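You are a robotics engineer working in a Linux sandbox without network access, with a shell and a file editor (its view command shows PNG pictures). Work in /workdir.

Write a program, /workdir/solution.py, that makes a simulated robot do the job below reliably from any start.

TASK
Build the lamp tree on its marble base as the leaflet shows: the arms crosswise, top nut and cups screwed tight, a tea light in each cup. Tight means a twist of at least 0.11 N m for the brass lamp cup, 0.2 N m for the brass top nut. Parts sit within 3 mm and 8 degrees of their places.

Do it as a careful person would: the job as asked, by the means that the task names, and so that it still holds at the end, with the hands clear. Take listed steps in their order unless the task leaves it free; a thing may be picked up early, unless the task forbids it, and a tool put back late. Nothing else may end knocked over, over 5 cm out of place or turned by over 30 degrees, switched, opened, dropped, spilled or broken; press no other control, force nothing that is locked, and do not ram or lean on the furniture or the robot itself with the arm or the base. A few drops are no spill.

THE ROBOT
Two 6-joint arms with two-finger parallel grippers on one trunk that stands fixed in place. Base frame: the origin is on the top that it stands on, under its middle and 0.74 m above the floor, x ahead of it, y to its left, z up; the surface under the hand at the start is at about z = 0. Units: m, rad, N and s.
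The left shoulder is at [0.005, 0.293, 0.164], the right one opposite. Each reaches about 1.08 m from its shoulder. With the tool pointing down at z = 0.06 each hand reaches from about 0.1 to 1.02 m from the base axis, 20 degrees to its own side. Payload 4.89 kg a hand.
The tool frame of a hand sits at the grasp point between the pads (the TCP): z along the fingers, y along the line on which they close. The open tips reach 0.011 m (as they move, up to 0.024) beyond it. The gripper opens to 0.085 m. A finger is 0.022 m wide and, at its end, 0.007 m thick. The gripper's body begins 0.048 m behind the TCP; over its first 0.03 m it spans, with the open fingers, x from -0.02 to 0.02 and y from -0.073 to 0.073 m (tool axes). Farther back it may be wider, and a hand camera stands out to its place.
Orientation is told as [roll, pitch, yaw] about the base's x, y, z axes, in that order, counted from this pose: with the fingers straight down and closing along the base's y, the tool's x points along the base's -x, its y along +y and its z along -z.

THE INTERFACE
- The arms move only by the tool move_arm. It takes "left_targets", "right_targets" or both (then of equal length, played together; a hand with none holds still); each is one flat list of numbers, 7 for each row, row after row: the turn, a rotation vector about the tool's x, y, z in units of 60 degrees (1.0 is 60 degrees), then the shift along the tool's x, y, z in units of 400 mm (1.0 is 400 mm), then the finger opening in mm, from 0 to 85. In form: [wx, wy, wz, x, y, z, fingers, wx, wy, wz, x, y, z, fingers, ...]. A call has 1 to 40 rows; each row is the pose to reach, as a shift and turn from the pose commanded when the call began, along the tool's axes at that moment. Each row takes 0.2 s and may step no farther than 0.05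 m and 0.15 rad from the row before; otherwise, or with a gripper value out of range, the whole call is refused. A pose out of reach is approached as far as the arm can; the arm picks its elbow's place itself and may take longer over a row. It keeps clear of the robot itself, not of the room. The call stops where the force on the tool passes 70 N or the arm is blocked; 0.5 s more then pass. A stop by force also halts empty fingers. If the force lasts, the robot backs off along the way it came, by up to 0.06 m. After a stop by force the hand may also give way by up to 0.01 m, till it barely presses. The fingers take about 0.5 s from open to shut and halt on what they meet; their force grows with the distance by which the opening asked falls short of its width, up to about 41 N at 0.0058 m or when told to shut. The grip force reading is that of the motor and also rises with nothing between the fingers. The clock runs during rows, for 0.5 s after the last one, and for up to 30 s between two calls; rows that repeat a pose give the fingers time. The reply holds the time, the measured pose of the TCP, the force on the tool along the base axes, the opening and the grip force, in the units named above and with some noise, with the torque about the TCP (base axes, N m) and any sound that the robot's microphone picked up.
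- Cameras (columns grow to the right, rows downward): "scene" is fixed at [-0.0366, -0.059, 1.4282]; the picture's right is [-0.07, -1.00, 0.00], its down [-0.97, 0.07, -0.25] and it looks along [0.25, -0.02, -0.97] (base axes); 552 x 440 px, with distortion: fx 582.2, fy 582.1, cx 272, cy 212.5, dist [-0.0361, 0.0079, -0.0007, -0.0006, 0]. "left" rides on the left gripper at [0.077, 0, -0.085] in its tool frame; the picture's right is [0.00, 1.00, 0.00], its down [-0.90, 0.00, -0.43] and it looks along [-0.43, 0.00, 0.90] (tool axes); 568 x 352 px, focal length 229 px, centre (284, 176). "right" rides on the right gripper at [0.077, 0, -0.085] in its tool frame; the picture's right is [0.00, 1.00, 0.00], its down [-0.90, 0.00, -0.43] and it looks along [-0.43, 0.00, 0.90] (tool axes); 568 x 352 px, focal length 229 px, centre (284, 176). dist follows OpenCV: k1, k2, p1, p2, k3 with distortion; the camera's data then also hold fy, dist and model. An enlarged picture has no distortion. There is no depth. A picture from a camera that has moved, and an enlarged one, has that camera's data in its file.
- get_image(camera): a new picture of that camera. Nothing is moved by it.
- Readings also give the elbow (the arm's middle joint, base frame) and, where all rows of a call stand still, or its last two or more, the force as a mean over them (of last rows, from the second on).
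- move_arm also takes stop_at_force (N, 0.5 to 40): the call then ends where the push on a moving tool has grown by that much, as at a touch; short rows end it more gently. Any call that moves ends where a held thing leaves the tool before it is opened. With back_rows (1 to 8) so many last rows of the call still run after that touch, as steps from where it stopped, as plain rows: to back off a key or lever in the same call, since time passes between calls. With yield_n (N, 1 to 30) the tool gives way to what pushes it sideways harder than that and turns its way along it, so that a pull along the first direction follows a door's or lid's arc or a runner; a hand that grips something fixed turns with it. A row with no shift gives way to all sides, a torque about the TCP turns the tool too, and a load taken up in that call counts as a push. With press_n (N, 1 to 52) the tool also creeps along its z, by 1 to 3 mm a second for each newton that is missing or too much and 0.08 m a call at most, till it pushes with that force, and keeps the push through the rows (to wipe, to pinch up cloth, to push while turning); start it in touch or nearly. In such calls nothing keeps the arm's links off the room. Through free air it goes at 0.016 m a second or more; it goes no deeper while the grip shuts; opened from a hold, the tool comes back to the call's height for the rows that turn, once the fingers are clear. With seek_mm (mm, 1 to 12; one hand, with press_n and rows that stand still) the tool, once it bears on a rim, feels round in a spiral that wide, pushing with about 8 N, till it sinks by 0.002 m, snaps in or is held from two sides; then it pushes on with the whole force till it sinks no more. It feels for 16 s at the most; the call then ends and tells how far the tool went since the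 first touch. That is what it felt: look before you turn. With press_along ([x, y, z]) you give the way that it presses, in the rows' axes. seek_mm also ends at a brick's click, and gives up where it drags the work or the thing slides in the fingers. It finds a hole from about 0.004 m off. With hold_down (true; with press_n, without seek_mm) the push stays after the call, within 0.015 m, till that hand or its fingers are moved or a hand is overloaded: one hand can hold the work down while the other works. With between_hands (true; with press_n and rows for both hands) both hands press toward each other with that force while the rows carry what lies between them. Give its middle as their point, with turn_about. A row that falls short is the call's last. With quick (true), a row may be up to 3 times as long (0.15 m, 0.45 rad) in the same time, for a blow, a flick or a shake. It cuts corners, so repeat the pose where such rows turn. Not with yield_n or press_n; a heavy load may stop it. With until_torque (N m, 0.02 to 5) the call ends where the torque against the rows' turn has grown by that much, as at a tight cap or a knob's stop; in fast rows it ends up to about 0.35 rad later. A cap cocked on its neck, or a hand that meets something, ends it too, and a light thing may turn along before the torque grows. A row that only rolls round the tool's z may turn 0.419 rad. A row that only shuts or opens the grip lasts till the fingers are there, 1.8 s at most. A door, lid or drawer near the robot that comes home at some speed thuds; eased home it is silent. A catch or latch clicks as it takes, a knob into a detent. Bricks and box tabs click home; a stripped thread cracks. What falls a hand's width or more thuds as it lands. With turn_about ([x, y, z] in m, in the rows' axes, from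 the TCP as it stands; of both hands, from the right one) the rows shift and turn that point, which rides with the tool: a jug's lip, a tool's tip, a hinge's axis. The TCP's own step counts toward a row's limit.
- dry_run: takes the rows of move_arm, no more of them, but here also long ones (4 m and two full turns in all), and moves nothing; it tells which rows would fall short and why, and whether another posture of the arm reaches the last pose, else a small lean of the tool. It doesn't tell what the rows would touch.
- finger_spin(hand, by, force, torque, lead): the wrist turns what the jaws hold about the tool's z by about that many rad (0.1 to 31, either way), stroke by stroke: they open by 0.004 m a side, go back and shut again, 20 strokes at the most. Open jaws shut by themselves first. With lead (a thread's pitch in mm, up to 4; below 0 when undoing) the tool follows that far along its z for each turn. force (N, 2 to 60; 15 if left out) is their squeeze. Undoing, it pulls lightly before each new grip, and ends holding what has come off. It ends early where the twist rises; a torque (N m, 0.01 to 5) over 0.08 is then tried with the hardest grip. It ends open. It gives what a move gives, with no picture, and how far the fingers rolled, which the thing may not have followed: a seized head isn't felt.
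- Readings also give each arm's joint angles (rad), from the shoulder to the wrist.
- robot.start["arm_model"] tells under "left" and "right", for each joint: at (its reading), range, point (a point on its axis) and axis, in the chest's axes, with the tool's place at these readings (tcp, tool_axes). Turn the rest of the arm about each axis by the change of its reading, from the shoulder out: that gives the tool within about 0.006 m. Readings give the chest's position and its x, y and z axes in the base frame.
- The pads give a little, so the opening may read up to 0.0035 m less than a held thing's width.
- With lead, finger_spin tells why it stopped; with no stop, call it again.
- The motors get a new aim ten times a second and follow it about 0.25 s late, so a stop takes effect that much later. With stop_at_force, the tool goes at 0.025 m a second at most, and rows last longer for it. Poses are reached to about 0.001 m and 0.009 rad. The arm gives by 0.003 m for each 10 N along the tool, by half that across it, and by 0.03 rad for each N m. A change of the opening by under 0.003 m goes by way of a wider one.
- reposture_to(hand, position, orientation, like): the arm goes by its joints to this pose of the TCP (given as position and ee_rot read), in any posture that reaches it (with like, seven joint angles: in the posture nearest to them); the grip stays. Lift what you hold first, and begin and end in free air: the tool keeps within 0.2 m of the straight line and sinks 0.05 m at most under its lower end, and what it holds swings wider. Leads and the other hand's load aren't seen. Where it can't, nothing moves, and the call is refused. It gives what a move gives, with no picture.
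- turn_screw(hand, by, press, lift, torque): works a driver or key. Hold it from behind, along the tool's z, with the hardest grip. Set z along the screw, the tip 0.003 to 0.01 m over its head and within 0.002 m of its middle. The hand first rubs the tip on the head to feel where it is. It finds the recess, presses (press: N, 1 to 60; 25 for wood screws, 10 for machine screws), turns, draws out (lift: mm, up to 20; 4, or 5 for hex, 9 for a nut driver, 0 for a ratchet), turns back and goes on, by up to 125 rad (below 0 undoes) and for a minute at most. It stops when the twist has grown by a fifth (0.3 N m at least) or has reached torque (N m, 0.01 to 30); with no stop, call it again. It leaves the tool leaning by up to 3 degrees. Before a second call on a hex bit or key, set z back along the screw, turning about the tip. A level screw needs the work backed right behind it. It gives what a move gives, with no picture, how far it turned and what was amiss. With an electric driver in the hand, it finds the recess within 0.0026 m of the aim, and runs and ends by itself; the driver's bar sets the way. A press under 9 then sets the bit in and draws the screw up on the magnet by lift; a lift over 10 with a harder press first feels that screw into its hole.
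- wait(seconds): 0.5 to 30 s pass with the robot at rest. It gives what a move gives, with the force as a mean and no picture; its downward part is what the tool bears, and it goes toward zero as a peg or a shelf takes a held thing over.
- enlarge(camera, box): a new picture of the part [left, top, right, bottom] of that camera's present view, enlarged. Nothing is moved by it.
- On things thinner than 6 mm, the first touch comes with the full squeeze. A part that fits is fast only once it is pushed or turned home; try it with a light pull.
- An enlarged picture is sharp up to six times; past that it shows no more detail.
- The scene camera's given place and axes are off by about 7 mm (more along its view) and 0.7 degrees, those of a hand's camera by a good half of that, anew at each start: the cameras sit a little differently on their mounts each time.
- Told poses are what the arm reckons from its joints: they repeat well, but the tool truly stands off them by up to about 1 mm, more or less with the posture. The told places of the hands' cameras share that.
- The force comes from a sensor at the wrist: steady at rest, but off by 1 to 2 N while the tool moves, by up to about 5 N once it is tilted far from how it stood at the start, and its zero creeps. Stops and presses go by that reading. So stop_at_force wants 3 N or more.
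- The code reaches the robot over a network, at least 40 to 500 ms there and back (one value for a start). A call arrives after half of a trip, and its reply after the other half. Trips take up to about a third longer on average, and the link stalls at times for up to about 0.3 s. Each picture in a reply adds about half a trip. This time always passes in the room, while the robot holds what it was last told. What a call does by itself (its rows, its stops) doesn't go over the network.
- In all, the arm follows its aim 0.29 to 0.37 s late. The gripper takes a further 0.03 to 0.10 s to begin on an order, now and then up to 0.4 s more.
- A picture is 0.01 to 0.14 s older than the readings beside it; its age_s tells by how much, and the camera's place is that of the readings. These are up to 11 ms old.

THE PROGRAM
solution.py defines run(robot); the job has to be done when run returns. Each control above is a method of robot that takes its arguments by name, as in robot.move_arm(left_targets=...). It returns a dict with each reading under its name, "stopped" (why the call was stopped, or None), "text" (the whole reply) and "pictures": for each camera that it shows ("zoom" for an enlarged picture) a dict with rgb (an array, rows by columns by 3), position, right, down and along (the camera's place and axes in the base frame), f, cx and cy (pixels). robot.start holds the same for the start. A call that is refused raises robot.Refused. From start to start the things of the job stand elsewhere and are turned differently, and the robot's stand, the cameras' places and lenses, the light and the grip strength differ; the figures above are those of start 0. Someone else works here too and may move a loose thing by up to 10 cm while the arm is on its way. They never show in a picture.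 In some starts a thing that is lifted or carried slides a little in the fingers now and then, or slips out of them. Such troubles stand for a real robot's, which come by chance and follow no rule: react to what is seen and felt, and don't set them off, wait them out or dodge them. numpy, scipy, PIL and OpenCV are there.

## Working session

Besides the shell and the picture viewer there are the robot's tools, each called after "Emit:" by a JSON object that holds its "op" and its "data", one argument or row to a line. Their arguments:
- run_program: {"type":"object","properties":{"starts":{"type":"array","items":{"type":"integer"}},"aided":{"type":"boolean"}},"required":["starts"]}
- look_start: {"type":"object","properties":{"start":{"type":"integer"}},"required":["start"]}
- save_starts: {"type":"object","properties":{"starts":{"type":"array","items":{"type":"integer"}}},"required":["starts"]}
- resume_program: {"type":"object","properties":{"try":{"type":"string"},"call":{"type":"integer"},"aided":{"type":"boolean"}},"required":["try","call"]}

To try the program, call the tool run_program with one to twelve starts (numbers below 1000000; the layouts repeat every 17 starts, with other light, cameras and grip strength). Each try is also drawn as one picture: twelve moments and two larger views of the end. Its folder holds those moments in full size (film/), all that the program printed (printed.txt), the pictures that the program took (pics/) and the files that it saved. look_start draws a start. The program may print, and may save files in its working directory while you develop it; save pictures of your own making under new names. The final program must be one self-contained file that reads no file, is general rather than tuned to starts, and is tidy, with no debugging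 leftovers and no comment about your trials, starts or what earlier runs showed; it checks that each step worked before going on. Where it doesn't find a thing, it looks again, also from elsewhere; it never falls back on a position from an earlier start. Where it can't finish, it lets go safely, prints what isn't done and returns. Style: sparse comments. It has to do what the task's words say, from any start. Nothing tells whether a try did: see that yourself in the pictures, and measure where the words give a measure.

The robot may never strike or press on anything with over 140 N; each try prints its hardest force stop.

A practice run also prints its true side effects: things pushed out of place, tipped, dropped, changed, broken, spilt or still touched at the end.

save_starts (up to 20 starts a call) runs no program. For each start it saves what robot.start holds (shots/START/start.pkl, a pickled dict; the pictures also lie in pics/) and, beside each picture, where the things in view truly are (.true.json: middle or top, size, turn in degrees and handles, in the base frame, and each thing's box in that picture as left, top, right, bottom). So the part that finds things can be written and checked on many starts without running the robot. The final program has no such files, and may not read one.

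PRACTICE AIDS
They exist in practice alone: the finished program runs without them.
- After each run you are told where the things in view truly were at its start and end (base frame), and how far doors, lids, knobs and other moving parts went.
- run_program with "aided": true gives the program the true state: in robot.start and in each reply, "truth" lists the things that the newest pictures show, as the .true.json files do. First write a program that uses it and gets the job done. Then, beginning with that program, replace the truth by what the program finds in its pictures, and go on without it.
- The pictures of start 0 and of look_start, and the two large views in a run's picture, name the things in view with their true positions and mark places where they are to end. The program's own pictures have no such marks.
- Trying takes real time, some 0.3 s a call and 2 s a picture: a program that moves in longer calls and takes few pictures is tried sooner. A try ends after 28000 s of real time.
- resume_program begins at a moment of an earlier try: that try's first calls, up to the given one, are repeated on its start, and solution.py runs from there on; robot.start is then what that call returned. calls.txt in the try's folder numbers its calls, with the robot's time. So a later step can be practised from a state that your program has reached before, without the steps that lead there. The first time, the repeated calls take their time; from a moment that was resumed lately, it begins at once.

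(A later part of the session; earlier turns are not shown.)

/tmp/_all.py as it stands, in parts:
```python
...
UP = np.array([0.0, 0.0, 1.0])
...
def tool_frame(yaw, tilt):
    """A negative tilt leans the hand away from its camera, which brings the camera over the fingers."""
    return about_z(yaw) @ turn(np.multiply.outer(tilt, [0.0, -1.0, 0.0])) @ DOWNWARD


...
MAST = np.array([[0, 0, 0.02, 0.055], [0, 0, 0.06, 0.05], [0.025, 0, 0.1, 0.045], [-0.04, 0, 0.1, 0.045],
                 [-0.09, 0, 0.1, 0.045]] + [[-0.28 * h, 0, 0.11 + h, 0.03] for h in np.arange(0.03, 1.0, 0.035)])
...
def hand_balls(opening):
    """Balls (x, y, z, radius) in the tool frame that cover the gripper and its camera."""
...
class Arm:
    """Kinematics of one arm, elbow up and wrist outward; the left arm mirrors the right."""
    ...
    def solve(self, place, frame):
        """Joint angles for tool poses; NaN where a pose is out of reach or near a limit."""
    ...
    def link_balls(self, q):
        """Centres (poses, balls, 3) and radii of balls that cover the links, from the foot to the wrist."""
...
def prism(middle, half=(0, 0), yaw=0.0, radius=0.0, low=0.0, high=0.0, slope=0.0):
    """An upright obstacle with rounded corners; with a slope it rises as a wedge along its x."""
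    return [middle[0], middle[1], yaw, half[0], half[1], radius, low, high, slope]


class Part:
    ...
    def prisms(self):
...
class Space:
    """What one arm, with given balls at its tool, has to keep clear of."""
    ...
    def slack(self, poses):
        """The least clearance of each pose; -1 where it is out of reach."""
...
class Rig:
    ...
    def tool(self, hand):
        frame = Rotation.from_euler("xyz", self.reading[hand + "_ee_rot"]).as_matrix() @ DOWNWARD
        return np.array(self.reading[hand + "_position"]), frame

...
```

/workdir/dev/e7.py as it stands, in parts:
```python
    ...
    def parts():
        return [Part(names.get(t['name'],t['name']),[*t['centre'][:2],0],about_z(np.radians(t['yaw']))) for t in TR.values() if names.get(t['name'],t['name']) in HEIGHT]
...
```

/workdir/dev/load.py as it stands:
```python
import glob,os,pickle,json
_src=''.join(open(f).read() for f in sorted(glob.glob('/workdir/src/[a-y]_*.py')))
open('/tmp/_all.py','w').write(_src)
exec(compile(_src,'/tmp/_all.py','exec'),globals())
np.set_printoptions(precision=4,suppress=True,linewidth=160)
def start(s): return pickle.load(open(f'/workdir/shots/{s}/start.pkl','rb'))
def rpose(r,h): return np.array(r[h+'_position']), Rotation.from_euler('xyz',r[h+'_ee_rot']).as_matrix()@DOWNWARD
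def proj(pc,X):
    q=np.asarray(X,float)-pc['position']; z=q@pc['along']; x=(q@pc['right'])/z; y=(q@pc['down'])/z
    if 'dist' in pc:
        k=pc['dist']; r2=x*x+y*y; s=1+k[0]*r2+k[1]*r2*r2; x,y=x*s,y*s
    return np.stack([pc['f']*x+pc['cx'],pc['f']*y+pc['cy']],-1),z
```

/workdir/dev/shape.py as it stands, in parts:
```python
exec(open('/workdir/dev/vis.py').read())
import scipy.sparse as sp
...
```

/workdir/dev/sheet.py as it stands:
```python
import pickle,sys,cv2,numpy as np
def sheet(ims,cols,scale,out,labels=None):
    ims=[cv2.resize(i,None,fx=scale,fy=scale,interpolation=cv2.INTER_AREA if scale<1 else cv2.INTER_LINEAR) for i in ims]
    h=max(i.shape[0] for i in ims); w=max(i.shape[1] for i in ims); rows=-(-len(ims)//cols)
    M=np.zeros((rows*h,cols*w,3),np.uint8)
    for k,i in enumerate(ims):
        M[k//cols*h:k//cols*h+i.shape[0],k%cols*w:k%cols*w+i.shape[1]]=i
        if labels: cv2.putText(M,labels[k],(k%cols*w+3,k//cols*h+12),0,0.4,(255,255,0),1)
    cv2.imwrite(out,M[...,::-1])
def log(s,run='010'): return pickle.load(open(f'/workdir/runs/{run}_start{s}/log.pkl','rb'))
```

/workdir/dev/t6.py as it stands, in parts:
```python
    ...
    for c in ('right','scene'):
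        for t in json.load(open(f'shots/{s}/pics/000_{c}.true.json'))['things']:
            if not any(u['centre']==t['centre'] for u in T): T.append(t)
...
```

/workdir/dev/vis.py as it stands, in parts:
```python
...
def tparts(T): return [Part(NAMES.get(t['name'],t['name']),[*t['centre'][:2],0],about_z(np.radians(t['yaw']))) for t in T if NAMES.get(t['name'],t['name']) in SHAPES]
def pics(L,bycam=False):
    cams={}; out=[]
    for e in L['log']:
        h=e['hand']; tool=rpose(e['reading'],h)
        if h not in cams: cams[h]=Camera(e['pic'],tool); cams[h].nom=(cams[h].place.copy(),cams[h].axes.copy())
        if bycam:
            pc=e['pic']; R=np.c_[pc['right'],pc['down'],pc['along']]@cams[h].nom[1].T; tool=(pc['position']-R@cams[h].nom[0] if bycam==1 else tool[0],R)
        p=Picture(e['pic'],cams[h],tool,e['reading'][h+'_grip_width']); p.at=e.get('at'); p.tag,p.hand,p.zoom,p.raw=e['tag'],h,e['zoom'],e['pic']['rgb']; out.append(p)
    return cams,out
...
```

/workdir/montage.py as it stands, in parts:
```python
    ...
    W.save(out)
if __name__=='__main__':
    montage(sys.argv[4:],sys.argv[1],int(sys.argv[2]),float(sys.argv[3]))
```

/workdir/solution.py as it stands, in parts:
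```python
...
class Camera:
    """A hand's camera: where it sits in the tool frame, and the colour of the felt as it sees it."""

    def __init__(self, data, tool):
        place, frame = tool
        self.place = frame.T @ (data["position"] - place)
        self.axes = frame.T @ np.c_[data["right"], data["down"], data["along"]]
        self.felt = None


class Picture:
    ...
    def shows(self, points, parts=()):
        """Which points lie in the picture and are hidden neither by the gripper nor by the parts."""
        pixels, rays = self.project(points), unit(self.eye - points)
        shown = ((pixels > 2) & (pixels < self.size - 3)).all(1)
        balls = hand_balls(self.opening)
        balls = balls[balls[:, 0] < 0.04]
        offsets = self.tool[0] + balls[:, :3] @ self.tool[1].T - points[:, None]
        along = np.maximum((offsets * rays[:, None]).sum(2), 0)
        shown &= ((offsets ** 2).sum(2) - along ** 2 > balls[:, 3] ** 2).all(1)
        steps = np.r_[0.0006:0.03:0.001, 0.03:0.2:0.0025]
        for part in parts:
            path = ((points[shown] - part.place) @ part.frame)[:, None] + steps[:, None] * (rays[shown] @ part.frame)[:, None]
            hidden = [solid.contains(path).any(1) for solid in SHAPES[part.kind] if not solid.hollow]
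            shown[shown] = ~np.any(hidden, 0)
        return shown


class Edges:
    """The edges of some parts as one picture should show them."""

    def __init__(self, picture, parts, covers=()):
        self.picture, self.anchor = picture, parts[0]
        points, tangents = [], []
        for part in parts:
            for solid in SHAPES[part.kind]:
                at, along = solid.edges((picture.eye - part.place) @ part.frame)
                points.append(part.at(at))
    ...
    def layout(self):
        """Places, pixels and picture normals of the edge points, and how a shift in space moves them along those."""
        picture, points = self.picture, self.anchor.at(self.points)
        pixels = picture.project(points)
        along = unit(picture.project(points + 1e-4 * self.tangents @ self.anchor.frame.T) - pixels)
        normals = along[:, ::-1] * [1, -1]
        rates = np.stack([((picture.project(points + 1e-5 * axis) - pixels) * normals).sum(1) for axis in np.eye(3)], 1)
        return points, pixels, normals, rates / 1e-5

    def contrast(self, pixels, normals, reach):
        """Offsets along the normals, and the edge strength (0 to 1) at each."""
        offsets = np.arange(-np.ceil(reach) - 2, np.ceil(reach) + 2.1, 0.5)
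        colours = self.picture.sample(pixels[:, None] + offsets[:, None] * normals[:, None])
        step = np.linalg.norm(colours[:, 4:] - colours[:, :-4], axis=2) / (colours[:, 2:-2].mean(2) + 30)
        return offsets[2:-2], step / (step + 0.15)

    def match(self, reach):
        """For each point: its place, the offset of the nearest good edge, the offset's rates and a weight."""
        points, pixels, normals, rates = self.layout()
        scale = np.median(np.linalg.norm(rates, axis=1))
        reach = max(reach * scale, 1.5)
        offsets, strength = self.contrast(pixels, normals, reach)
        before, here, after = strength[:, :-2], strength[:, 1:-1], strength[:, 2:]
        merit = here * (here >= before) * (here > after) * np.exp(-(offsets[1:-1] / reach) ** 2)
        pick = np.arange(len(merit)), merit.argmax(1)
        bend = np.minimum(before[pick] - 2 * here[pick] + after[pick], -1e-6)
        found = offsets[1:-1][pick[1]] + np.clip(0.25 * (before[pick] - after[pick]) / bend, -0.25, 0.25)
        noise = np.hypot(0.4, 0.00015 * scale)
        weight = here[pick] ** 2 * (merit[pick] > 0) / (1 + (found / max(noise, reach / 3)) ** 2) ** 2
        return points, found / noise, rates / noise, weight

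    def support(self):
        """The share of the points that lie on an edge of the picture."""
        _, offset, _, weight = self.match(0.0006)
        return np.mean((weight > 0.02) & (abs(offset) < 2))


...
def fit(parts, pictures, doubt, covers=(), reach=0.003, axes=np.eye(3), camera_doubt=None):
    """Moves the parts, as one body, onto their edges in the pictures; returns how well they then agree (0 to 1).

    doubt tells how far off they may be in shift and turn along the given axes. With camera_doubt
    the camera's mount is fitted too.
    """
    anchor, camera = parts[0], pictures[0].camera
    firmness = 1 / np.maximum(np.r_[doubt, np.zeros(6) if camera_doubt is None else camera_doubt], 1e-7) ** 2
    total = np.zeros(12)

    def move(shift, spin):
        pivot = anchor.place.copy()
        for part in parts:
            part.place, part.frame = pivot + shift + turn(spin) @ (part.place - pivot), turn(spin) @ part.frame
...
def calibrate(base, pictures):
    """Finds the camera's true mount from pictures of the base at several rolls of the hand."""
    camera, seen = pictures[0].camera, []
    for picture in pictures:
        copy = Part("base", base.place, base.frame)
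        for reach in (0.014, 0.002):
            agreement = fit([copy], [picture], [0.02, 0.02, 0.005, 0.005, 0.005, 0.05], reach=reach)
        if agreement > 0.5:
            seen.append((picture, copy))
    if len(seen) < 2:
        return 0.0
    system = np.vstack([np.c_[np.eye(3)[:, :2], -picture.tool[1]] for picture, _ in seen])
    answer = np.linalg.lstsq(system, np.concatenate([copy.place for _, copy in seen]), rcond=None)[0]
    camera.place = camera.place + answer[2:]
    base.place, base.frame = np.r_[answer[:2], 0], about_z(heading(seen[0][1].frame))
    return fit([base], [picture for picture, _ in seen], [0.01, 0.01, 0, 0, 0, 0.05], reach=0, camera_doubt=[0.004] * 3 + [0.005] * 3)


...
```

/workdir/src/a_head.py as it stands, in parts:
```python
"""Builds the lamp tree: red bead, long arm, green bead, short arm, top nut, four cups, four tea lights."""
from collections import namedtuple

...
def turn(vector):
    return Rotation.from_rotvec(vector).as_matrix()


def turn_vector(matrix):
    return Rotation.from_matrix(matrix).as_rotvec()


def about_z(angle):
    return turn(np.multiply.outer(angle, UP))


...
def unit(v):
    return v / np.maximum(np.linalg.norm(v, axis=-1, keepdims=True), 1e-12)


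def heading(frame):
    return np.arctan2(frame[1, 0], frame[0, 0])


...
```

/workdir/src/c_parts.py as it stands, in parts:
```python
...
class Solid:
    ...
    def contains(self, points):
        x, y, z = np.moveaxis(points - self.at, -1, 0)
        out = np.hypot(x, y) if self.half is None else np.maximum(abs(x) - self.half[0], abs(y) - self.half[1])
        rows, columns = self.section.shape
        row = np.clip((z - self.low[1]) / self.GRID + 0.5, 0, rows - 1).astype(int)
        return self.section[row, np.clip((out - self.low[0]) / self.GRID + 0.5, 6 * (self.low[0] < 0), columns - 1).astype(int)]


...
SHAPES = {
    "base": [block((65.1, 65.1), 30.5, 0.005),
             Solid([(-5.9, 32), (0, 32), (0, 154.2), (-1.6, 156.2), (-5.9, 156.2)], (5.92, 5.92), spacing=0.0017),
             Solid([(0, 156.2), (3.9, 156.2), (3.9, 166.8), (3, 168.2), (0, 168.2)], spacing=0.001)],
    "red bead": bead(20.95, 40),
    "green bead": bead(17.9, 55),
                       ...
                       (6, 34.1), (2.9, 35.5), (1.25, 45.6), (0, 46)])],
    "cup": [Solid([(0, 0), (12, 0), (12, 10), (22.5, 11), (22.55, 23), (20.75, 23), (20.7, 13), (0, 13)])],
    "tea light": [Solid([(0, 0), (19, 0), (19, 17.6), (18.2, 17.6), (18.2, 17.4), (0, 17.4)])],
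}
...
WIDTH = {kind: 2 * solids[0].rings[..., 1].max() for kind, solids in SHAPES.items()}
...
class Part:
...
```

View /tmp/m.png

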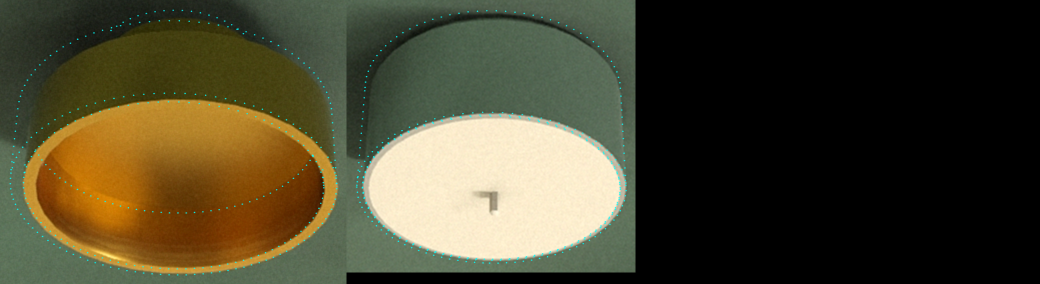

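```bash
cd /workdir && python3 - <<'E'
s=open('src/c_parts.py').read()
s=s.replace("(19, 17.6), (18.2, 17.6), (18.2, 17.4), (0, 17.4)","(19.05, 17.9), (18.25, 18), (18.25, 17.9), (0, 17.9)").replace("(22.5, 11), (22.55, 23), (20.75, 23), (20.7, 13)","(22.3, 11), (22.55, 23), (20.75, 23), (20.4, 13)")
open('src/c_parts.py','w').write(s)
E
cat > src/e_sight.py <<'E'


# ---------------------------------------------------------------- pictures and edge fitting

class Camera:
    """A hand's camera: where it sits in the tool frame, and the colour of the felt as it sees it."""

    def __init__(self, data, tool):
        place, frame = tool
        self.place = frame.T @ (data["position"] - place)
        self.axes = self.told_axes = frame.T @ np.c_[data["right"], data["down"], data["along"]]
        self.felt, self.calibrated = None, False


class Picture:
    def __init__(self, data, camera, place, opening):
        frame = np.c_[data["right"], data["down"], data["along"]] @ camera.told_axes.T
        self.camera, self.tool, self.opening = camera, (place, turn(turn_vector(frame))), opening
        self.f, self.centre = data["f"], np.array([data["cx"], data["cy"]]) - 0.5
        self.rgb = cv2.GaussianBlur(np.asarray(data["rgb"], np.float32), (0, 0), 0.8)
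        self.size = np.array(self.rgb.shape[1::-1])

    @property
    def eye(self):
        return self.tool[0] + self.tool[1] @ self.camera.place

    @property
    def axes(self):
        return self.tool[1] @ self.camera.axes

    def project(self, points):
        local = (points - self.eye) @ self.axes
        return self.centre + self.f * local[..., :2] / np.maximum(local[..., 2:], 1e-3)

    def scale(self, point):
        return self.f / max((point - self.eye) @ self.axes[:, 2], 1e-3)

    def on_level(self, pixels, z):
        rays = np.concatenate([(pixels - self.centre) / self.f, np.ones_like(pixels[..., :1])], -1) @ self.axes.T
        return self.eye + rays * (z - self.eye[2]) / np.minimum(rays[..., 2:], -1e-3)

    def sample(self, pixels):
        grid = pixels.astype(np.float32)
        return cv2.remap(self.rgb, grid[..., 0], grid[..., 1], cv2.INTER_LINEAR, borderMode=cv2.BORDER_REPLICATE)

    def shows(self, points, parts=()):
        """Which points lie in the picture and are hidden neither by the gripper nor by the parts."""
        pixels, rays = self.project(points), unit(self.eye - points)
        shown = ((pixels > 2) & (pixels < self.size - 3)).all(1)
        balls = hand_balls(self.opening)
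        balls = balls[balls[:, 0] < 0.04]
        offsets = self.tool[0] + balls[:, :3] @ self.tool[1].T - points[:, None]
        along = np.maximum((offsets * rays[:, None]).sum(2), 0)
        shown &= ((offsets ** 2).sum(2) - along ** 2 > balls[:, 3] ** 2).all(1)
        steps = np.r_[0.0006:0.03:0.001, 0.03:0.2:0.0025]
        for part in parts:
            path = ((points[shown] - part.place) @ part.frame)[:, None] + steps[:, None] * (rays[shown] @ part.frame)[:, None]
            hidden = [solid.contains(path).any(1) for solid in SHAPES[part.kind] if not solid.hollow]
            shown[shown] = ~np.any(hidden, 0)
        return shown

    def blot(self, pieces):
        """A mask of the convex hulls of some sets of points."""
        mask = np.zeros(self.rgb.shape[:2], np.uint8)
        for points in pieces:
            corners = np.clip(self.project(points.reshape(-1, 3)) * 16, -1e6, 1e6).astype(np.int32)
            cv2.fillConvexPoly(mask, cv2.convexHull(corners), 1, cv2.LINE_8, 4)
        return mask

    def silhouette(self, parts):
        return self.blot(part.at(solid.rings[i:i + 2]) for part in parts for solid in SHAPES[part.kind]
                         for i in range(len(solid.rings) - 1))

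    @cached_property
    def colours(self):
        """For each pixel, the nearest of the known colours; hues count from the felt's."""
        logs = np.log(self.rgb + 6)
        hue = logs[..., [0, 2]] - logs[..., 1:2]
        if self.camera.felt is None:
            greenish = hue[(hue[..., 0] < 0.02) & (hue[..., 1] < -0.08) & (self.rgb[..., 1] > 40)]
            self.camera.felt = np.median(greenish, 0)
            for _ in range(4):
                self.camera.felt = np.median(greenish[np.linalg.norm(greenish - self.camera.felt, axis=1) < 0.1], 0)
        hue = hue - self.camera.felt
        nearest = np.argmin([((hue - np.float32(tone)) ** 2).sum(2) for _, tone in TONES], 0)
        colours = np.array([colour for colour, _ in TONES], np.uint8)[nearest]
        colours[(self.rgb.max(2) < 32) & (colours <= WHITE)] = DARK
        return colours


class Edges:
    """The edges of some parts as one picture should show them."""

    def __init__(self, picture, parts, covers=()):
        self.picture, self.anchor = picture, parts[0]
        points, tangents = [], []
        for part in parts:
            for solid in SHAPES[part.kind]:
                at, along = solid.edges((picture.eye - part.place) @ part.frame)
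                points.append(part.at(at))
                tangents.append(along @ part.frame.T)
        points, tangents = np.vstack(points), np.vstack(tangents)
        shown = picture.shows(points, [*parts, *covers])
        shown &= np.linalg.norm(np.cross(tangents, unit(picture.eye - points)), axis=1) > 0.15
        self.points = (points[shown] - self.anchor.place) @ self.anchor.frame
        self.tangents = tangents[shown] @ self.anchor.frame

    def layout(self):
        """Places, pixels and picture normals of the edge points, and how a shift in space moves them along those."""
        picture, points = self.picture, self.anchor.at(self.points)
        pixels = picture.project(points)
        along = unit(picture.project(points + 1e-4 * self.tangents @ self.anchor.frame.T) - pixels)
        normals = along[:, ::-1] * [1, -1]
        rates = np.stack([((picture.project(points + 1e-5 * axis) - pixels) * normals).sum(1) for axis in np.eye(3)], 1)
        return points, pixels, normals, rates / 1e-5

    def contrast(self, pixels, normals, reach):
        """Offsets along the normals, and the edge strength (0 to 1) at each."""
        offsets = np.arange(-np.ceil(reach) - 2, np.ceil(reach) + 2.1, 0.5)
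        colours = self.picture.sample(pixels[:, None] + offsets[:, None] * normals[:, None])
        step = np.linalg.norm(colours[:, 4:] - colours[:, :-4], axis=2) / (colours[:, 2:-2].mean(2) + 30)
        return offsets[2:-2], step / (step + 0.15)

    def match(self, reach):
        """For each point: its place, the offset of the nearest good edge, the offset's rates and a weight."""
        points, pixels, normals, rates = self.layout()
        scale = np.median(np.linalg.norm(rates, axis=1))
        reach = max(reach * scale, 1.5)
        offsets, strength = self.contrast(pixels, normals, reach)
        before, here, after = strength[:, :-2], strength[:, 1:-1], strength[:, 2:]
        merit = here * (here >= before) * (here > after) * np.exp(-(offsets[1:-1] / reach) ** 2)
        pick = np.arange(len(merit)), merit.argmax(1)
        bend = np.minimum(before[pick] - 2 * here[pick] + after[pick], -1e-6)
        found = offsets[1:-1][pick[1]] + np.clip(0.25 * (before[pick] - after[pick]) / bend, -0.25, 0.25)
        noise = np.hypot(0.4, 0.00015 * scale)
        weight = here[pick] ** 2 * (merit[pick] > 0) / (1 + (found / max(noise, reach / 3)) ** 2) ** 2
        return points, found / noise, rates / noise, weight

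    def support(self):
        """The share of the points that lie on an edge of the picture."""
        _, offset, _, weight = self.match(0.0006)
        return np.mean((weight > 0.03) & (abs(offset) < 2))


def search_edges(sights, pivot, reach, axes):
    """The shift and turn, within reach, that brings most edges onto those of the pictures."""
    random, tables = np.random.default_rng(0), []
    for edges in sights:
        points, pixels, normals, rates = (a[::1 + len(a) // 300] for a in edges.layout())
        slopes = np.hstack([rates @ axes, np.cross(points - pivot, rates) @ axes]) * reach
        tables.append((slopes, *edges.contrast(pixels, normals, min(abs(slopes).sum(1).max(), 200) + 1)))
    best = np.zeros((1, 6))
    for spread, kept in ((1, 25), (0.25, 10), (0.1, 4), (0.03, 1)):
        trials = np.repeat(best, 1500 // len(best), 0)
        trials = np.vstack([best, np.clip(trials + spread * random.uniform(-1, 1, trials.shape), -1, 1)])
        merit = 0
        for slopes, offsets, strength in tables:
            blur = max(0.2 * spread * np.median(np.linalg.norm(slopes, axis=1)), 0.5)
            at = np.clip((slopes @ trials.T - offsets[0]) * 2 + 0.5, 0, len(offsets) - 1).astype(int)
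            merit = merit + np.take_along_axis(ndimage.gaussian_filter1d(strength, blur, axis=1), at, 1).sum(0)
        best = trials[np.argsort(-merit)[:kept]]
    return best[0] * reach


def move_together(parts, shift, spin=(0, 0, 0), pivot=None):
    pivot = parts[0].place if pivot is None else pivot
    for part in parts:
        part.place, part.frame = pivot + shift + turn(spin) @ (part.place - pivot), turn(spin) @ part.frame


def fit(parts, pictures, doubt, covers=(), axes=np.eye(3), pivot=None, camera_doubt=(0,) * 6):
    """Moves the parts, as one body, onto their edges in the pictures; returns how well they then agree (0 to 1).

    doubt tells how far off they may be: three shifts along the axes and three turns about them.
    With camera_doubt the camera's mount is fitted too.
    """
    anchor, camera = parts[0], pictures[0].camera
    pivot = np.zeros(3) if pivot is None else (pivot - anchor.place) @ anchor.frame
    firmness = 4 / np.maximum(np.r_[doubt, camera_doubt], 1e-7) ** 2
    total = np.zeros(12)

    def look():
        return [edges for edges in (Edges(picture, parts, covers) for picture in pictures) if len(edges.points) > 12]

    sights = look()
    if sights and not any(camera_doubt):
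        total[:6] = search_edges(sights, anchor.at(pivot), np.array(doubt), axes)
        move_together(parts, axes @ total[:3], axes @ total[3:6], anchor.at(pivot))
        sights = look()
    if not sights:
        return 0.0
    for width in (0.003, 0.002, 0.0015) * any(camera_doubt) + (0.001, 0.001, 0.0007, 0.0007, 0.0005, 0.0004, 0.0004):
        system, pull = np.diag(firmness), -firmness * total
        for edges in sights:
            points, offset, rates, weight = edges.match(width)
            frame, eye = edges.picture.tool[1], edges.picture.eye
            slopes = np.hstack([rates @ axes, np.cross(points - anchor.at(pivot), rates) @ axes,
                                -rates @ frame, -np.cross(points - eye, rates) @ frame])
            weight = weight * min(1, 200 / len(weight))
            system += slopes.T @ (slopes * weight[:, None])
            pull += slopes.T @ (offset * weight)
        step = np.linalg.solve(system, pull)
        total += step
        move_together(parts, axes @ step[:3], axes @ step[3:6], anchor.at(pivot))
        camera.place, camera.axes = camera.place + step[6:9], turn(step[9:]) @ camera.axes
    return np.average([edges.support() for edges in sights], weights=[len(edges.points) for edges in sights])


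def calibrate(base, pictures):
    """Finds the camera's true mount from pictures of the base at several rolls of the hand."""
    camera, seen = pictures[0].camera, []
    for picture in pictures:
        copy = Part("base", base.place, base.frame)
        fit([copy], [picture], [0.02, 0.02, 0.012, 0, 0, 0.05])
        if fit([copy], [picture], [0.003, 0.003, 0.005, 0.01, 0.01, 0.02]) > 0.5:
            seen.append((picture, copy))
    if len(seen) < 3:
        return 0.0
    system = np.vstack([np.c_[np.eye(3)[:, :2], -picture.tool[1]] for picture, _ in seen])
    answer = np.linalg.lstsq(system, np.concatenate([copy.place for _, copy in seen]), rcond=None)[0]
    camera.place = camera.place + answer[2:]
    base.place, base.frame = np.r_[answer[:2], 0], about_z(heading(seen[0][1].frame))
    return fit([base], [picture for picture, _ in seen], [0.01, 0.01, 0, 0, 0, 0.05], camera_doubt=[0.008] * 3 + [0.01] * 3)
E
cat > src/f_find.py <<'E'


# ---------------------------------------------------------------- finding things

FELT, WHITE, BRASS, WOOD, RED, GREEN, OTHER, DARK = range(8)
TONES = [(FELT, (0, 0)), (FELT, (-0.1, -0.1)), (WHITE, (0.3, 0.16)), (WOOD, (0.53, -0.22)), (WOOD, (0.75, -0.3)),
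         (BRASS, (0.6, -0.9)), (BRASS, (0.3, -0.8)), (RED, (1.5, 0.25)), (GREEN, (-0.6, -0.5)), (OTHER, (-0.2, 0.5))]
COLOUR = {"base": WHITE, "red bead": RED, "green bead": GREEN, "long arm": WOOD, "short arm": WOOD,
          "top nut": BRASS, "cup": BRASS, "tea light": WHITE}


def grown(mask, pixels):
    size = 2 * int(round(pixels)) + 1
    return cv2.dilate(mask.astype(np.uint8), cv2.getStructuringElement(cv2.MORPH_ELLIPSE, (size, size))) > 0


def painted(picture, part):
    """Where the picture should show the part's own colour; sides that mirror the felt or lie in shade don't."""
    if COLOUR[part.kind] not in (WHITE, WOOD):
        return picture.silhouette([part]) > 0
    rings = part.at(SHAPES[part.kind][0].rings)
    return picture.blot([rings[1 if part.frame[2, 2] < -0.5 else 2]]) > 0


def likeness(picture, part, hidden):
    """How well the part's outline agrees with the picture's colours (0 to 1); None where too little of it shows."""
    core, whole = painted(picture, part), picture.silhouette([part])
    pixels = picture.project(part.at(SHAPES[part.kind][0].rings))
    inside = ((pixels > -2) & (pixels < picture.size + 1)).all(-1).mean()
    if inside < 0.9 or (core & ~hidden).sum() < max(0.6 * core.sum(), 20):
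        return None
    scale, colours = picture.scale(part.place), picture.colours
    near = grown(whole, max(1, 0.001 * scale))
    ring = grown(near, max(2, 0.005 * scale)) & ~near & ~hidden & (colours != DARK)
    core &= ~hidden & (colours != DARK)
    if not ring.any() or not core.any():
        return None
    own = colours == COLOUR[part.kind]
    filled = np.mean(own[core]) + 0.7 * np.mean(~own[core] & (colours[core] != FELT))
    return filled * np.mean(~own[ring]) * min(1, 1.6 * np.mean(colours[ring] == FELT))


def guesses(picture, kind, hidden):
    """Rough poses at which the picture's colours suggest a part of this kind."""
    mask = (picture.colours == COLOUR[kind]) & ~hidden
    if kind == "base":
        mask = mask | grown(mask, 6) & np.isin(picture.colours, (BRASS, WOOD))
    mask = ndimage.binary_fill_holes(cv2.morphologyEx(mask.astype(np.uint8), cv2.MORPH_CLOSE, np.ones((3, 3))))
    mask = cv2.morphologyEx(mask.astype(np.uint8), cv2.MORPH_OPEN, np.ones((5, 5)))
    solid = SHAPES[kind][0]
    level = solid.rings[..., 2].max() * (1 if COLOUR[kind] in (WHITE, WOOD) else 0.55)
    if solid.half is not None:
        for outline in cv2.findContours(mask, cv2.RETR_EXTERNAL, cv2.CHAIN_APPROX_SIMPLE)[0]:
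            middle, sides, angle = cv2.minAreaRect(picture.on_level(outline[:, 0].astype(float), level)[:, :2].astype(np.float32))
            if (abs(np.sort(sides) - 2 * np.sort(solid.half)) < 0.026).all():
                yield Part(kind, [*middle, 0], about_z(np.radians(angle + 90 * (sides[1] > sides[0]))))
        return
    depth = cv2.distanceTransform(mask, cv2.DIST_L2, 5)
    peaks = np.argwhere((depth > 2.5) & (depth == ndimage.maximum_filter(depth, 9)))
    taken = []
    for row, column in sorted(peaks, key=lambda peak: -depth[tuple(peak)]):
        place = picture.on_level(np.array([column, row], float), level)
        size = depth[row, column] / picture.scale(place) / (WIDTH[kind] / 2)
        if 0.6 < size < 1.4 and all(np.linalg.norm(place - other) > 0.6 * WIDTH[kind] for other in taken):
            taken.append(place)
            yield Part(kind, [*place[:2], 0])


def spot(picture, kind, hidden):
    """The parts of this kind that stand on the table in the picture, each with its score."""
    found = []
    for part in guesses(picture, kind, hidden):
        if (likeness(picture, part, hidden) or 0) < 0.35:
            continue
        square = SHAPES[kind][0].half is not None
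        support = fit([part], [picture], [0.008, 0.008, 0, 0, 0, 0.05 * square])
        part.score = (likeness(picture, part, hidden) or 0) * np.sqrt(support)
        found.append(part)
    return found


def gripper_mask(picture):
    balls = hand_balls(picture.opening)
    corners = np.vstack([np.eye(3), -np.eye(3), unit(np.array(list(product((-1, 1), repeat=3)), float))])
    place, frame = picture.tool
    return picture.blot(place + (ball[:3] + ball[3] * corners) @ frame.T for ball in balls if ball[0] < 0.04 and ball[2] > -0.08) > 0
E
sed -i 's/^from collections import namedtuple/from collections import namedtuple\nfrom functools import cached_property\nfrom itertools import product/' src/a_head.py
python3 - <<'E'
s=open('/workdir/dev/vis.py').read()
a=s.index("        if bycam:");b=s.index("; p.at=")
s=s[:a]+"        p=Picture(e['pic'],cams[h],tool[0],e['reading'][h+'_grip_width'])"+s[b:]
open('/workdir/dev/vis.py','w').write(s)
E
cat > dev/t10.py <<'E'
exec(open('/workdir/dev/vis.py').read())
PAL=np.array([[40,90,40],[255,255,255],[255,200,0],[200,130,70],[255,0,0],[0,255,0],[0,120,255],[0,0,0]],np.uint8)
ims=[]; good={k:[] for k in SHAPES}; bad={k:[] for k in SHAPES}; t=time.time(); n=0
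for s in (1,2,3,4,8,11,12):
    L=log(s); cams,P=pics(L); T=tparts(L['truth'])
    for h in cams:
        [p for p in P if p.hand==h and p.tag=='survey'][0].colours
        base=copy.deepcopy([p for p in T if p.kind=='base'][0]); C=[p for p in P if p.tag=='calib' and p.hand==h and p.zoom]
        if len(C)>2: print(s,h,round(calibrate(base,C),2),((cams[h].place-cams[h].nom[0])*1000).round(1),cams[h].felt)
    seen=set()
    for p in P:
        if p.zoom: continue
        hid=gripper_mask(p); n+=1
        for k in SHAPES:
            for q in spot(p,k,hid):
                c=min([u for u in T if u.kind==k],key=lambda u:np.linalg.norm(u.place-q.place)); d=np.linalg.norm(c.place-q.place)
                if d<0.012:
                    good[k].append((q.score,d))
                    if p.tag=='survey' and q.score>0.6: seen.add(id(c))
                else: bad[k].append((round(q.score,2),s,p.tag,tuple(q.place[:2].round(2))))
        if p.tag=='survey' and s in (2,11,12): im=PAL[p.colours]; im[hid]//=2; ims.append(im)
    print('  missed in survey',[(u.kind,u.place[:2]) for u in T if id(u) not in seen])
for k in SHAPES: g=np.array(good[k]); print(k,len(g),'score pct',np.percentile(g[:,0],[0,5,25,50,90]).round(2),'err',np.percentile(g[:,1]*1000,[50,90,100]).round(1),'BAD',str(sorted(bad[k])[::-1][:4]).replace('np.float64',''))
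print((time.time()-t)/n)
sheet(ims,3,0.8,'/tmp/m.png')
E
python3 dev/t10.py
```

```text
1 left 0.89 [-0.2  2.  -0.1] [-0.1321 -0.2418]
1 right 0.89 [-0.6 -3.3  0.6] [-0.171  -0.2055]
  missed in survey [('green bead', array([0.351, 0.141]))]
2 left 0.89 [ 2.3  3.3 -2.8] [-0.1014 -0.2522]
2 right 0.86 [ 1.3 -0.8 -6. ] [-0.1443 -0.217 ]
  missed in survey [('green bead', array([0.161, 0.115]))]
3 left 0.92 [-6.6 -2.2  9.2] [-0.1658 -0.2103]
3 right 0.86 [-2.6  0.5  4.5] [-0.1311 -0.2507]
  missed in survey [('red bead', array([0.244, 0.389])), ('green bead', array([0.139, 0.147])), ('cup', array([0.487, 0.004])), ('top nut', array([0.312, 0.107]))]
  missed in survey [('green bead', array([0.244, 0.153]))]
8 left 0.89 [-3.5  0.7 -0.2] [-0.0962 -0.2858]
8 right 0.87 [-5.1 -1.5  2.8] [-0.1471 -0.2676]
  missed in survey [('green bead', array([0.063, 0.222])), ('top nut', array([0.212, 0.361]))]
11 left 0.86 [2.2 0.  1.4] [-0.1604 -0.2008]
11 right 0.92 [-0.7 -2.8 -4. ] [-0.1582 -0.2067]
  missed in survey [('red bead', array([0.337, 0.182])), ('green bead', array([ 0.101, -0.042]))]
12 right 0.9 [-2.   1.2  1.9] [-0.1396 -0.2227]
  missed in survey [('long arm', array([ 0.534, -0.032])), ('green bead', array([ 0.463, -0.219])), ('top nut', array([ 0.254, -0.095]))]
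base 57 score pct [0.53 0.79 0.85 0.87 0.91] err [ 0.6  2.1 10.1] BAD [((0.45), 2, 'tea light', ((0.33), (0.07))), ((0.39), 1, 'red bead', ((0.07), (-0.38))), ((0.3), 11, 'calib', ((0.08), (-0.38))), ((0.3), 1, 'tea light', ((0.33), (-0.05)))]
red bead 38 score pct [0.57 0.61 0.66 0.71 0.77] err [ 2.1  5.  10.3] BAD [((0.38), 4, 'survey', ((0.32), (0.46))), ((0.38), 3, 'survey', ((0.33), (0.52))), ((0.36), 4, 'survey', ((0.32), (0.52))), ((0.36), 2, 'survey', ((0.33), (0.52)))]
green bead 54 score pct [0.34 0.4  0.45 0.49 0.66] err [3.1 5.7 9.7] BAD []
long arm 40 score pct [0.   0.71 0.77 0.8  0.92] err [1.2 2.7 8.9] BAD [((0.68), 1, 'calib', ((0.46), (0.24))), ((0.29), 11, 'green bead', ((-0.14), (-0.13))), ((0.09), 2, 'green bead', ((-0.03), (0.17))), ((0.0), 4, 'green bead', ((-0.04), (0.29)))]
short arm 51 score pct [0.   0.75 0.79 0.82 0.94] err [1.4 3.9 8.2] BAD [((0.85), 4, 'short arm', ((0.48), (0.2))), ((0.71), 2, 'top nut', ((0.49), (0.2))), ((0.69), 4, 'green bead', ((0.49), (0.2))), ((0.67), 1, 'short arm', ((0.46), (0.22)))]
top nut 45 score pct [0.33 0.37 0.45 0.68 0.79] err [ 1.7  9.5 11.3] BAD [((0.62), 2, 'survey', ((0.25), (0.46))), ((0.62), 1, 'survey', ((0.25), (0.46))), ((0.57), 3, 'survey', ((0.25), (0.46))), ((0.56), 12, 'survey', ((0.26), (0.23)))]
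cup 233 score pct [0.28 0.62 0.66 0.7  0.77] err [ 1.5  5.  11.4] BAD [((0.32), 12, 'survey', ((0.26), (0.22))), ((0.31), 11, 'red bead', ((0.13), (-0.25))), ((0.3), 3, 'survey', ((0.25), (0.52))), ((0.3), 1, 'survey', ((0.25), (0.52)))]
tea light 222 score pct [0.44 0.59 0.65 0.68 0.73] err [2.2 4.7 7.5] BAD [((0.56), 8, 'calib', ((0.49), (-0.27))), ((0.55), 2, 'calib', ((0.22), (0.26))), ((0.53), 11, 'calib', ((-0.16), (-0.36))), ((0.51), 11, 'survey', ((0.23), (0.45)))]
0.3554632777259463
```

View /tmp/m.png

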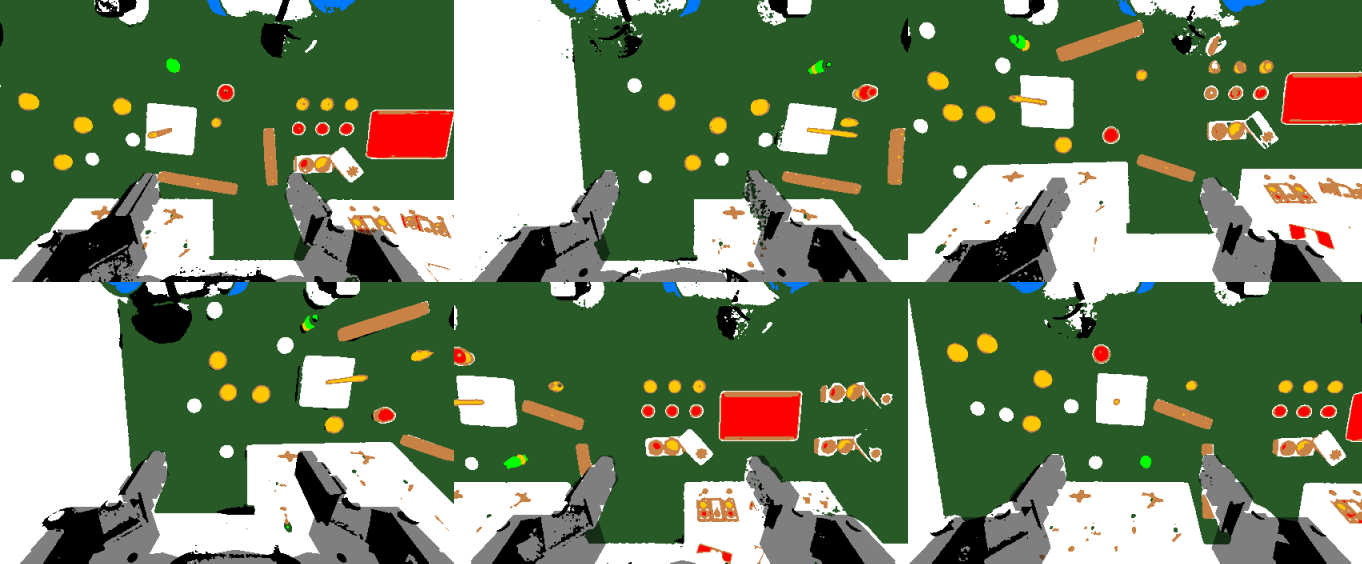

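```bash
cd /workdir && cat > dev/feas.py <<'E'
exec(open('/workdir/dev/vis.py').read())
def layout(s):
    T=[]
    for c in ('left','right','scene'):
        for t in json.load(open(f'shots/{s}/pics/000_{c}.true.json'))['things']:
            if not any(u['centre']==t['centre'] for u in T): T.append(t)
    return T
G={'red bead':(-0.95,(0.014*np.sin(-.95),-0.014*np.cos(.95)-0.02)),'green bead':(-0.69,(0.01*np.sin(-.69),-0.01*np.cos(.69)-0.0275)),'long arm':(0,(0.045,-0.0262)),'short arm':(0,(0,-0.0262)),'top nut':(0,(0,-0.027)),'cup':(0,(0,-0.03)),'tea light':(0,(0,-0.033))}
Y=np.arange(-np.pi,np.pi,np.pi/18)
def pose(place,yaw,tilt,off): return np.r_[place-about_z(yaw)@[off[0],0,off[1]],yaw,tilt]
if __name__=='__main__':
 for s in range(17):
    T=layout(s); P=tparts(T); st=start(s); dy=-0.3 if s==12 else 0
    arms={h:Arm(h,st) for h in ('left','right')}
    fixed=[prism((t['centre'][0],t['centre'][1]),(0.097,0.21),high=0.27,slope=1.4) for t in T if 'leaflet' in t['name']]+[prism((0.35,0.6+dy),(0.12,0.155),high=0.03),prism((0.635,0.7+dy),(0.12,0.25),high=0.27,slope=1.4)]
    base=[p for p in P if p.kind=='base'][0]; by=heading(base.frame); tree=[base]; loose=[p for p in P if p is not base]
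    def space(h,op,ign=None):
        o='left' if h=='right' else 'right'; a=arms[o]; c,r=a.link_balls(a.solve(np.array([[0.3,0.42*a.flip[1]*-1,0.55]]),tool_frame(np.zeros(1),np.zeros(1))))
        return Space(arms[h],hand_balls(op),fixed+[q for p in tree+loose if p is not ign for q in p.prisms()],np.vstack([MAST,np.c_[c[0],r]]),(-0.55+dy,0.9,0.75))
    def run_(ok):
        o=np.r_[ok,ok]; best=c=0
        for v in o: c=c+1 if v else 0; best=max(best,c)
        return min(best,36)*10
    out=[]
    for kind,z in (('red bead',.032),('long arm',.072),('green bead',.087),('short arm',.142),('top nut',.157)):
        c=[p for p in loose if p.kind==kind]
        t,off=G[kind]; pk=[]; pl=[]
        for h in arms:
            if c: pk.append(np.min([space(h,WIDTH[kind]+0.016,c[0]).slack([pose(c[0].place+UP*d,y,t,off) for y in (heading(c[0].frame)+np.array([0,np.pi]) if 'arm' in kind else Y)]) for d in (0,0.04)],0).max())
            sl=np.min([space(h,WIDTH[kind]+0.008).slack([pose(base.at([0,0,d]),y,t,off) for y in (by+np.arange(4)*np.pi/2 if 'arm' in kind else Y)]) for d in (z+0.004,0.19)],0)
            pl.append(f"{run_(sl>0.001)}" if 'arm' not in kind else ''.join('1' if v>0.001 else '0' for v in sl))
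        out.append(f"{kind[:3]} {np.clip(np.array(pk)*1000,-9,9).astype(int)}{'/'.join(pl)}")
        if c: loose.remove(c[0])
        if 'arm' not in kind: tree.append(Part(kind,base.at([0,0,z])))
    print(s,' '.join(out))
    out=[]
    for k in (0,1):
        tr=tree[:]; tree+= [Part('long arm',base.at([0,0,.072]),about_z(by+k*np.pi/2)),Part('short arm',base.at([0,0,.142]),about_z(by+(1-k)*np.pi/2))]
        for a,r in ((tree[-2],.1),(tree[-1],.068)):
            for sg in (-1,1): out.append('/'.join(str(run_(np.min([space(h,0.054).slack([pose(a.at([sg*r,0,0.015+d]),y,*G['cup']) for y in Y]) for d in (0,0.05)],0)>0.002)) for h in arms))
        tree=tr; out.append('|')
    for p in loose:
        t,off=G[p.kind]
        out.append(p.kind[0]+str(np.clip([1000*np.min([space(h,WIDTH[p.kind]+0.016,p).slack([pose(p.place+UP*d,y,t,off) for y in Y]) for d in (0,0.04)],0).max() for h in arms],-9,9).astype(int)).replace(' ',',').replace(',,',',').replace('[,','['))
    print('    ',' '.join(out))
E
python3 dev/feas.py
```

```text
0 red [9 9]210/200 lon [9 9]1111/1111 gre [9 9]340/230 sho [9 9]1111/1111 top [9 9]340/340
     90/90 80/70 90/90 90/90 | 60/90 90/80 90/90 90/90 | t[9,-9] t[9,9] t[9,9] t[9,9] c[9,-9] c[9,9] c[9,9] c[9,9]
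1 red [9 9]230/260 lon [9 9]1111/1111 gre [9 9]340/350 sho [ 9 -2]1111/1111 top [9 9]340/340
     80/70 70/80 80/80 80/80 | 80/80 70/70 80/80 80/80 | t[-9,-9] t[9,9] t[9,9] t[-3,-9] c[9,9] c[9,9] c[2,-9] c[-3,-9]
2 red [9 9]210/230 lon [9 9]1111/1111 gre [9 9]350/350 sho [9 9]1111/1111 top [9 9]340/350
     80/80 80/60 80/80 80/80 | 50/80 80/80 80/80 80/80 | t[9,9] t[-9,-9] t[9,6] t[9,9] c[-8,-9] c[9,9] c[9,9] c[9,9]
3 red [9 7]250/250 lon [9 9]1111/1111 gre [9 9]350/350 sho [9 9]1111/1111 top [9 9]350/340
     80/80 70/80 80/80 80/80 | 80/80 70/60 80/80 80/80 | t[9,9] t[9,9] t[9,9] t[-9,-9] c[9,9] c[9,9] c[9,9] c[9,9]
4 red [9 9]190/170 lon [9 9]1111/1100 gre [9 9]210/220 sho [9 9]1111/0000 top [9 0]350/0
     70/80 0/0 80/80 80/0 | 80/50 20/0 80/80 80/0 | t[9,9] t[-9,-9] t[9,9] t[9,9] c[9,9] c[9,9] c[9,9] c[9,9]
5 red [9 7]220/220 lon [9 9]1111/1111 gre [9 9]340/350 sho [9 9]1111/1111 top [9 9]340/340
     70/90 90/70 90/90 90/90 | 70/80 90/90 90/90 90/90 | t[3,-9] t[-9,-9] t[9,9] t[9,9] c[9,9] c[-9,9] c[9,9] c[9,9]
6 red [9 9]130/120 lon [9 9]1111/1111 gre [ 9 -9]340/340 sho [9 9]1111/1111 top [9 9]340/340
     80/80 80/60 80/80 80/80 | 50/80 80/80 80/80 80/80 | t[9,9] t[9,9] t[-9,-9] t[9,9] c[9,9] c[-9,-9] c[9,9] c[9,9]
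7 red [9 9]200/210 lon [-9  9]1111/0111 gre [9 9]230/280 sho [9 9]1111/1111 top [9 9]340/340
     50/0 90/70 90/90 90/0 | 70/80 90/0 90/0 90/90 | t[9,9] t[9,9] t[9,9] c[9,9] c[-9,-9] c[9,9] c[-9,-9]
8 red [9 9]220/250 lon [9 9]1101/1110 gre [9 6]350/320 sho [9 9]1101/1110 top [-9 -9]340/340
     80/80 40/80 80/80 80/80 | 80/0 80/40 80/80 80/80 | t[-9,-9] t[-9,-9] t[9,7] t[9,9] c[9,9] c[9,9] c[9,0] c[9,9]
9 red [9 9]200/180 lon [9 9]1111/1110 gre [ 9 -6]230/270 sho [9 9]1111/1111 top [9 9]340/350
     70/80 80/80 80/80 80/0 | 80/60 70/0 80/80 80/80 | t[9,9] t[9,9] t[9,9] c[9,9] c[9,9] c[9,9] c[9,9]
10 red [9 9]190/210 lon [9 9]1111/1111 gre [9 9]350/310 sho [-2 -2]1111/1111 top [9 9]350/350
     80/40 80/0 80/80 80/80 | 80/80 50/80 80/80 80/0 | t[-9,-9] t[9,9] t[9,-6] t[9,9] c[9,9] c[9,9] c[-9,-9] c[9,9]
11 red [9 9]190/220 lon [9 9]1111/1111 gre [9 9]350/330 sho [9 9]1111/1111 top [-9 -9]340/350
     80/60 70/80 80/80 80/80 | 80/80 70/80 80/80 80/80 | t[9,9] t[9,9] t[9,9] c[9,9] c[-9,-9] c[9,9] c[9,9]
12 red [-3  3]110/190 lon [9 9]1011/1110 gre [9 9]120/240 sho [9 9]1111/1110 top [9 9]350/350
     80/80 60/80 30/80 80/80 | 0/20 80/40 80/80 80/80 | t[9,9] t[-9,9] t[9,9] t[-9,9] c[-9,2] c[-9,9] c[-9,-9] c[-9,9]
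13 red [9 9]220/220 lon [9 9]1111/1111 gre [9 9]340/350 sho [9 9]1111/1111 top [9 9]340/350
     80/40 80/80 80/80 80/80 | 80/80 50/80 80/80 80/80 | t[9,9] t[9,-9] t[-9,-9] t[9,9] c[9,1] c[9,9] c[9,9] c[9,9]
14 red [9 9]230/210 lon [9 9]1111/1101 gre [ 9 -9]340/330 sho [9 9]1111/1101 top [ 9 -8]340/340
     90/0 90/40 90/90 90/90 | 50/90 90/90 90/90 90/90 | t[9,9] t[9,-1] t[-9,-9] t[9,9] c[9,9] c[9,9] c[9,9] c[-8,-9]
15 red [9 9]210/210 lon [9 9]1111/1111 gre [9 9]330/230 sho [9 9]1111/1111 top [9 9]340/340
     90/20 60/90 90/90 90/90 | 90/90 80/70 90/90 90/90 | t[-9,7] t[9,9] t[9,9] t[9,9] c[9,9] c[-9,-9] c[9,9] c[9,9]
16 red [9 9]120/120 lon [9 9]1111/1101 gre [ 9 -9]350/340 sho [9 9]1111/1101 top [9 9]350/340
     80/80 80/30 80/80 80/80 | 50/80 80/80 80/80 80/80 | t[9,9] t[9,-6] t[9,9] c[9,9] c[9,9] c[9,9] c[0,-9]
```

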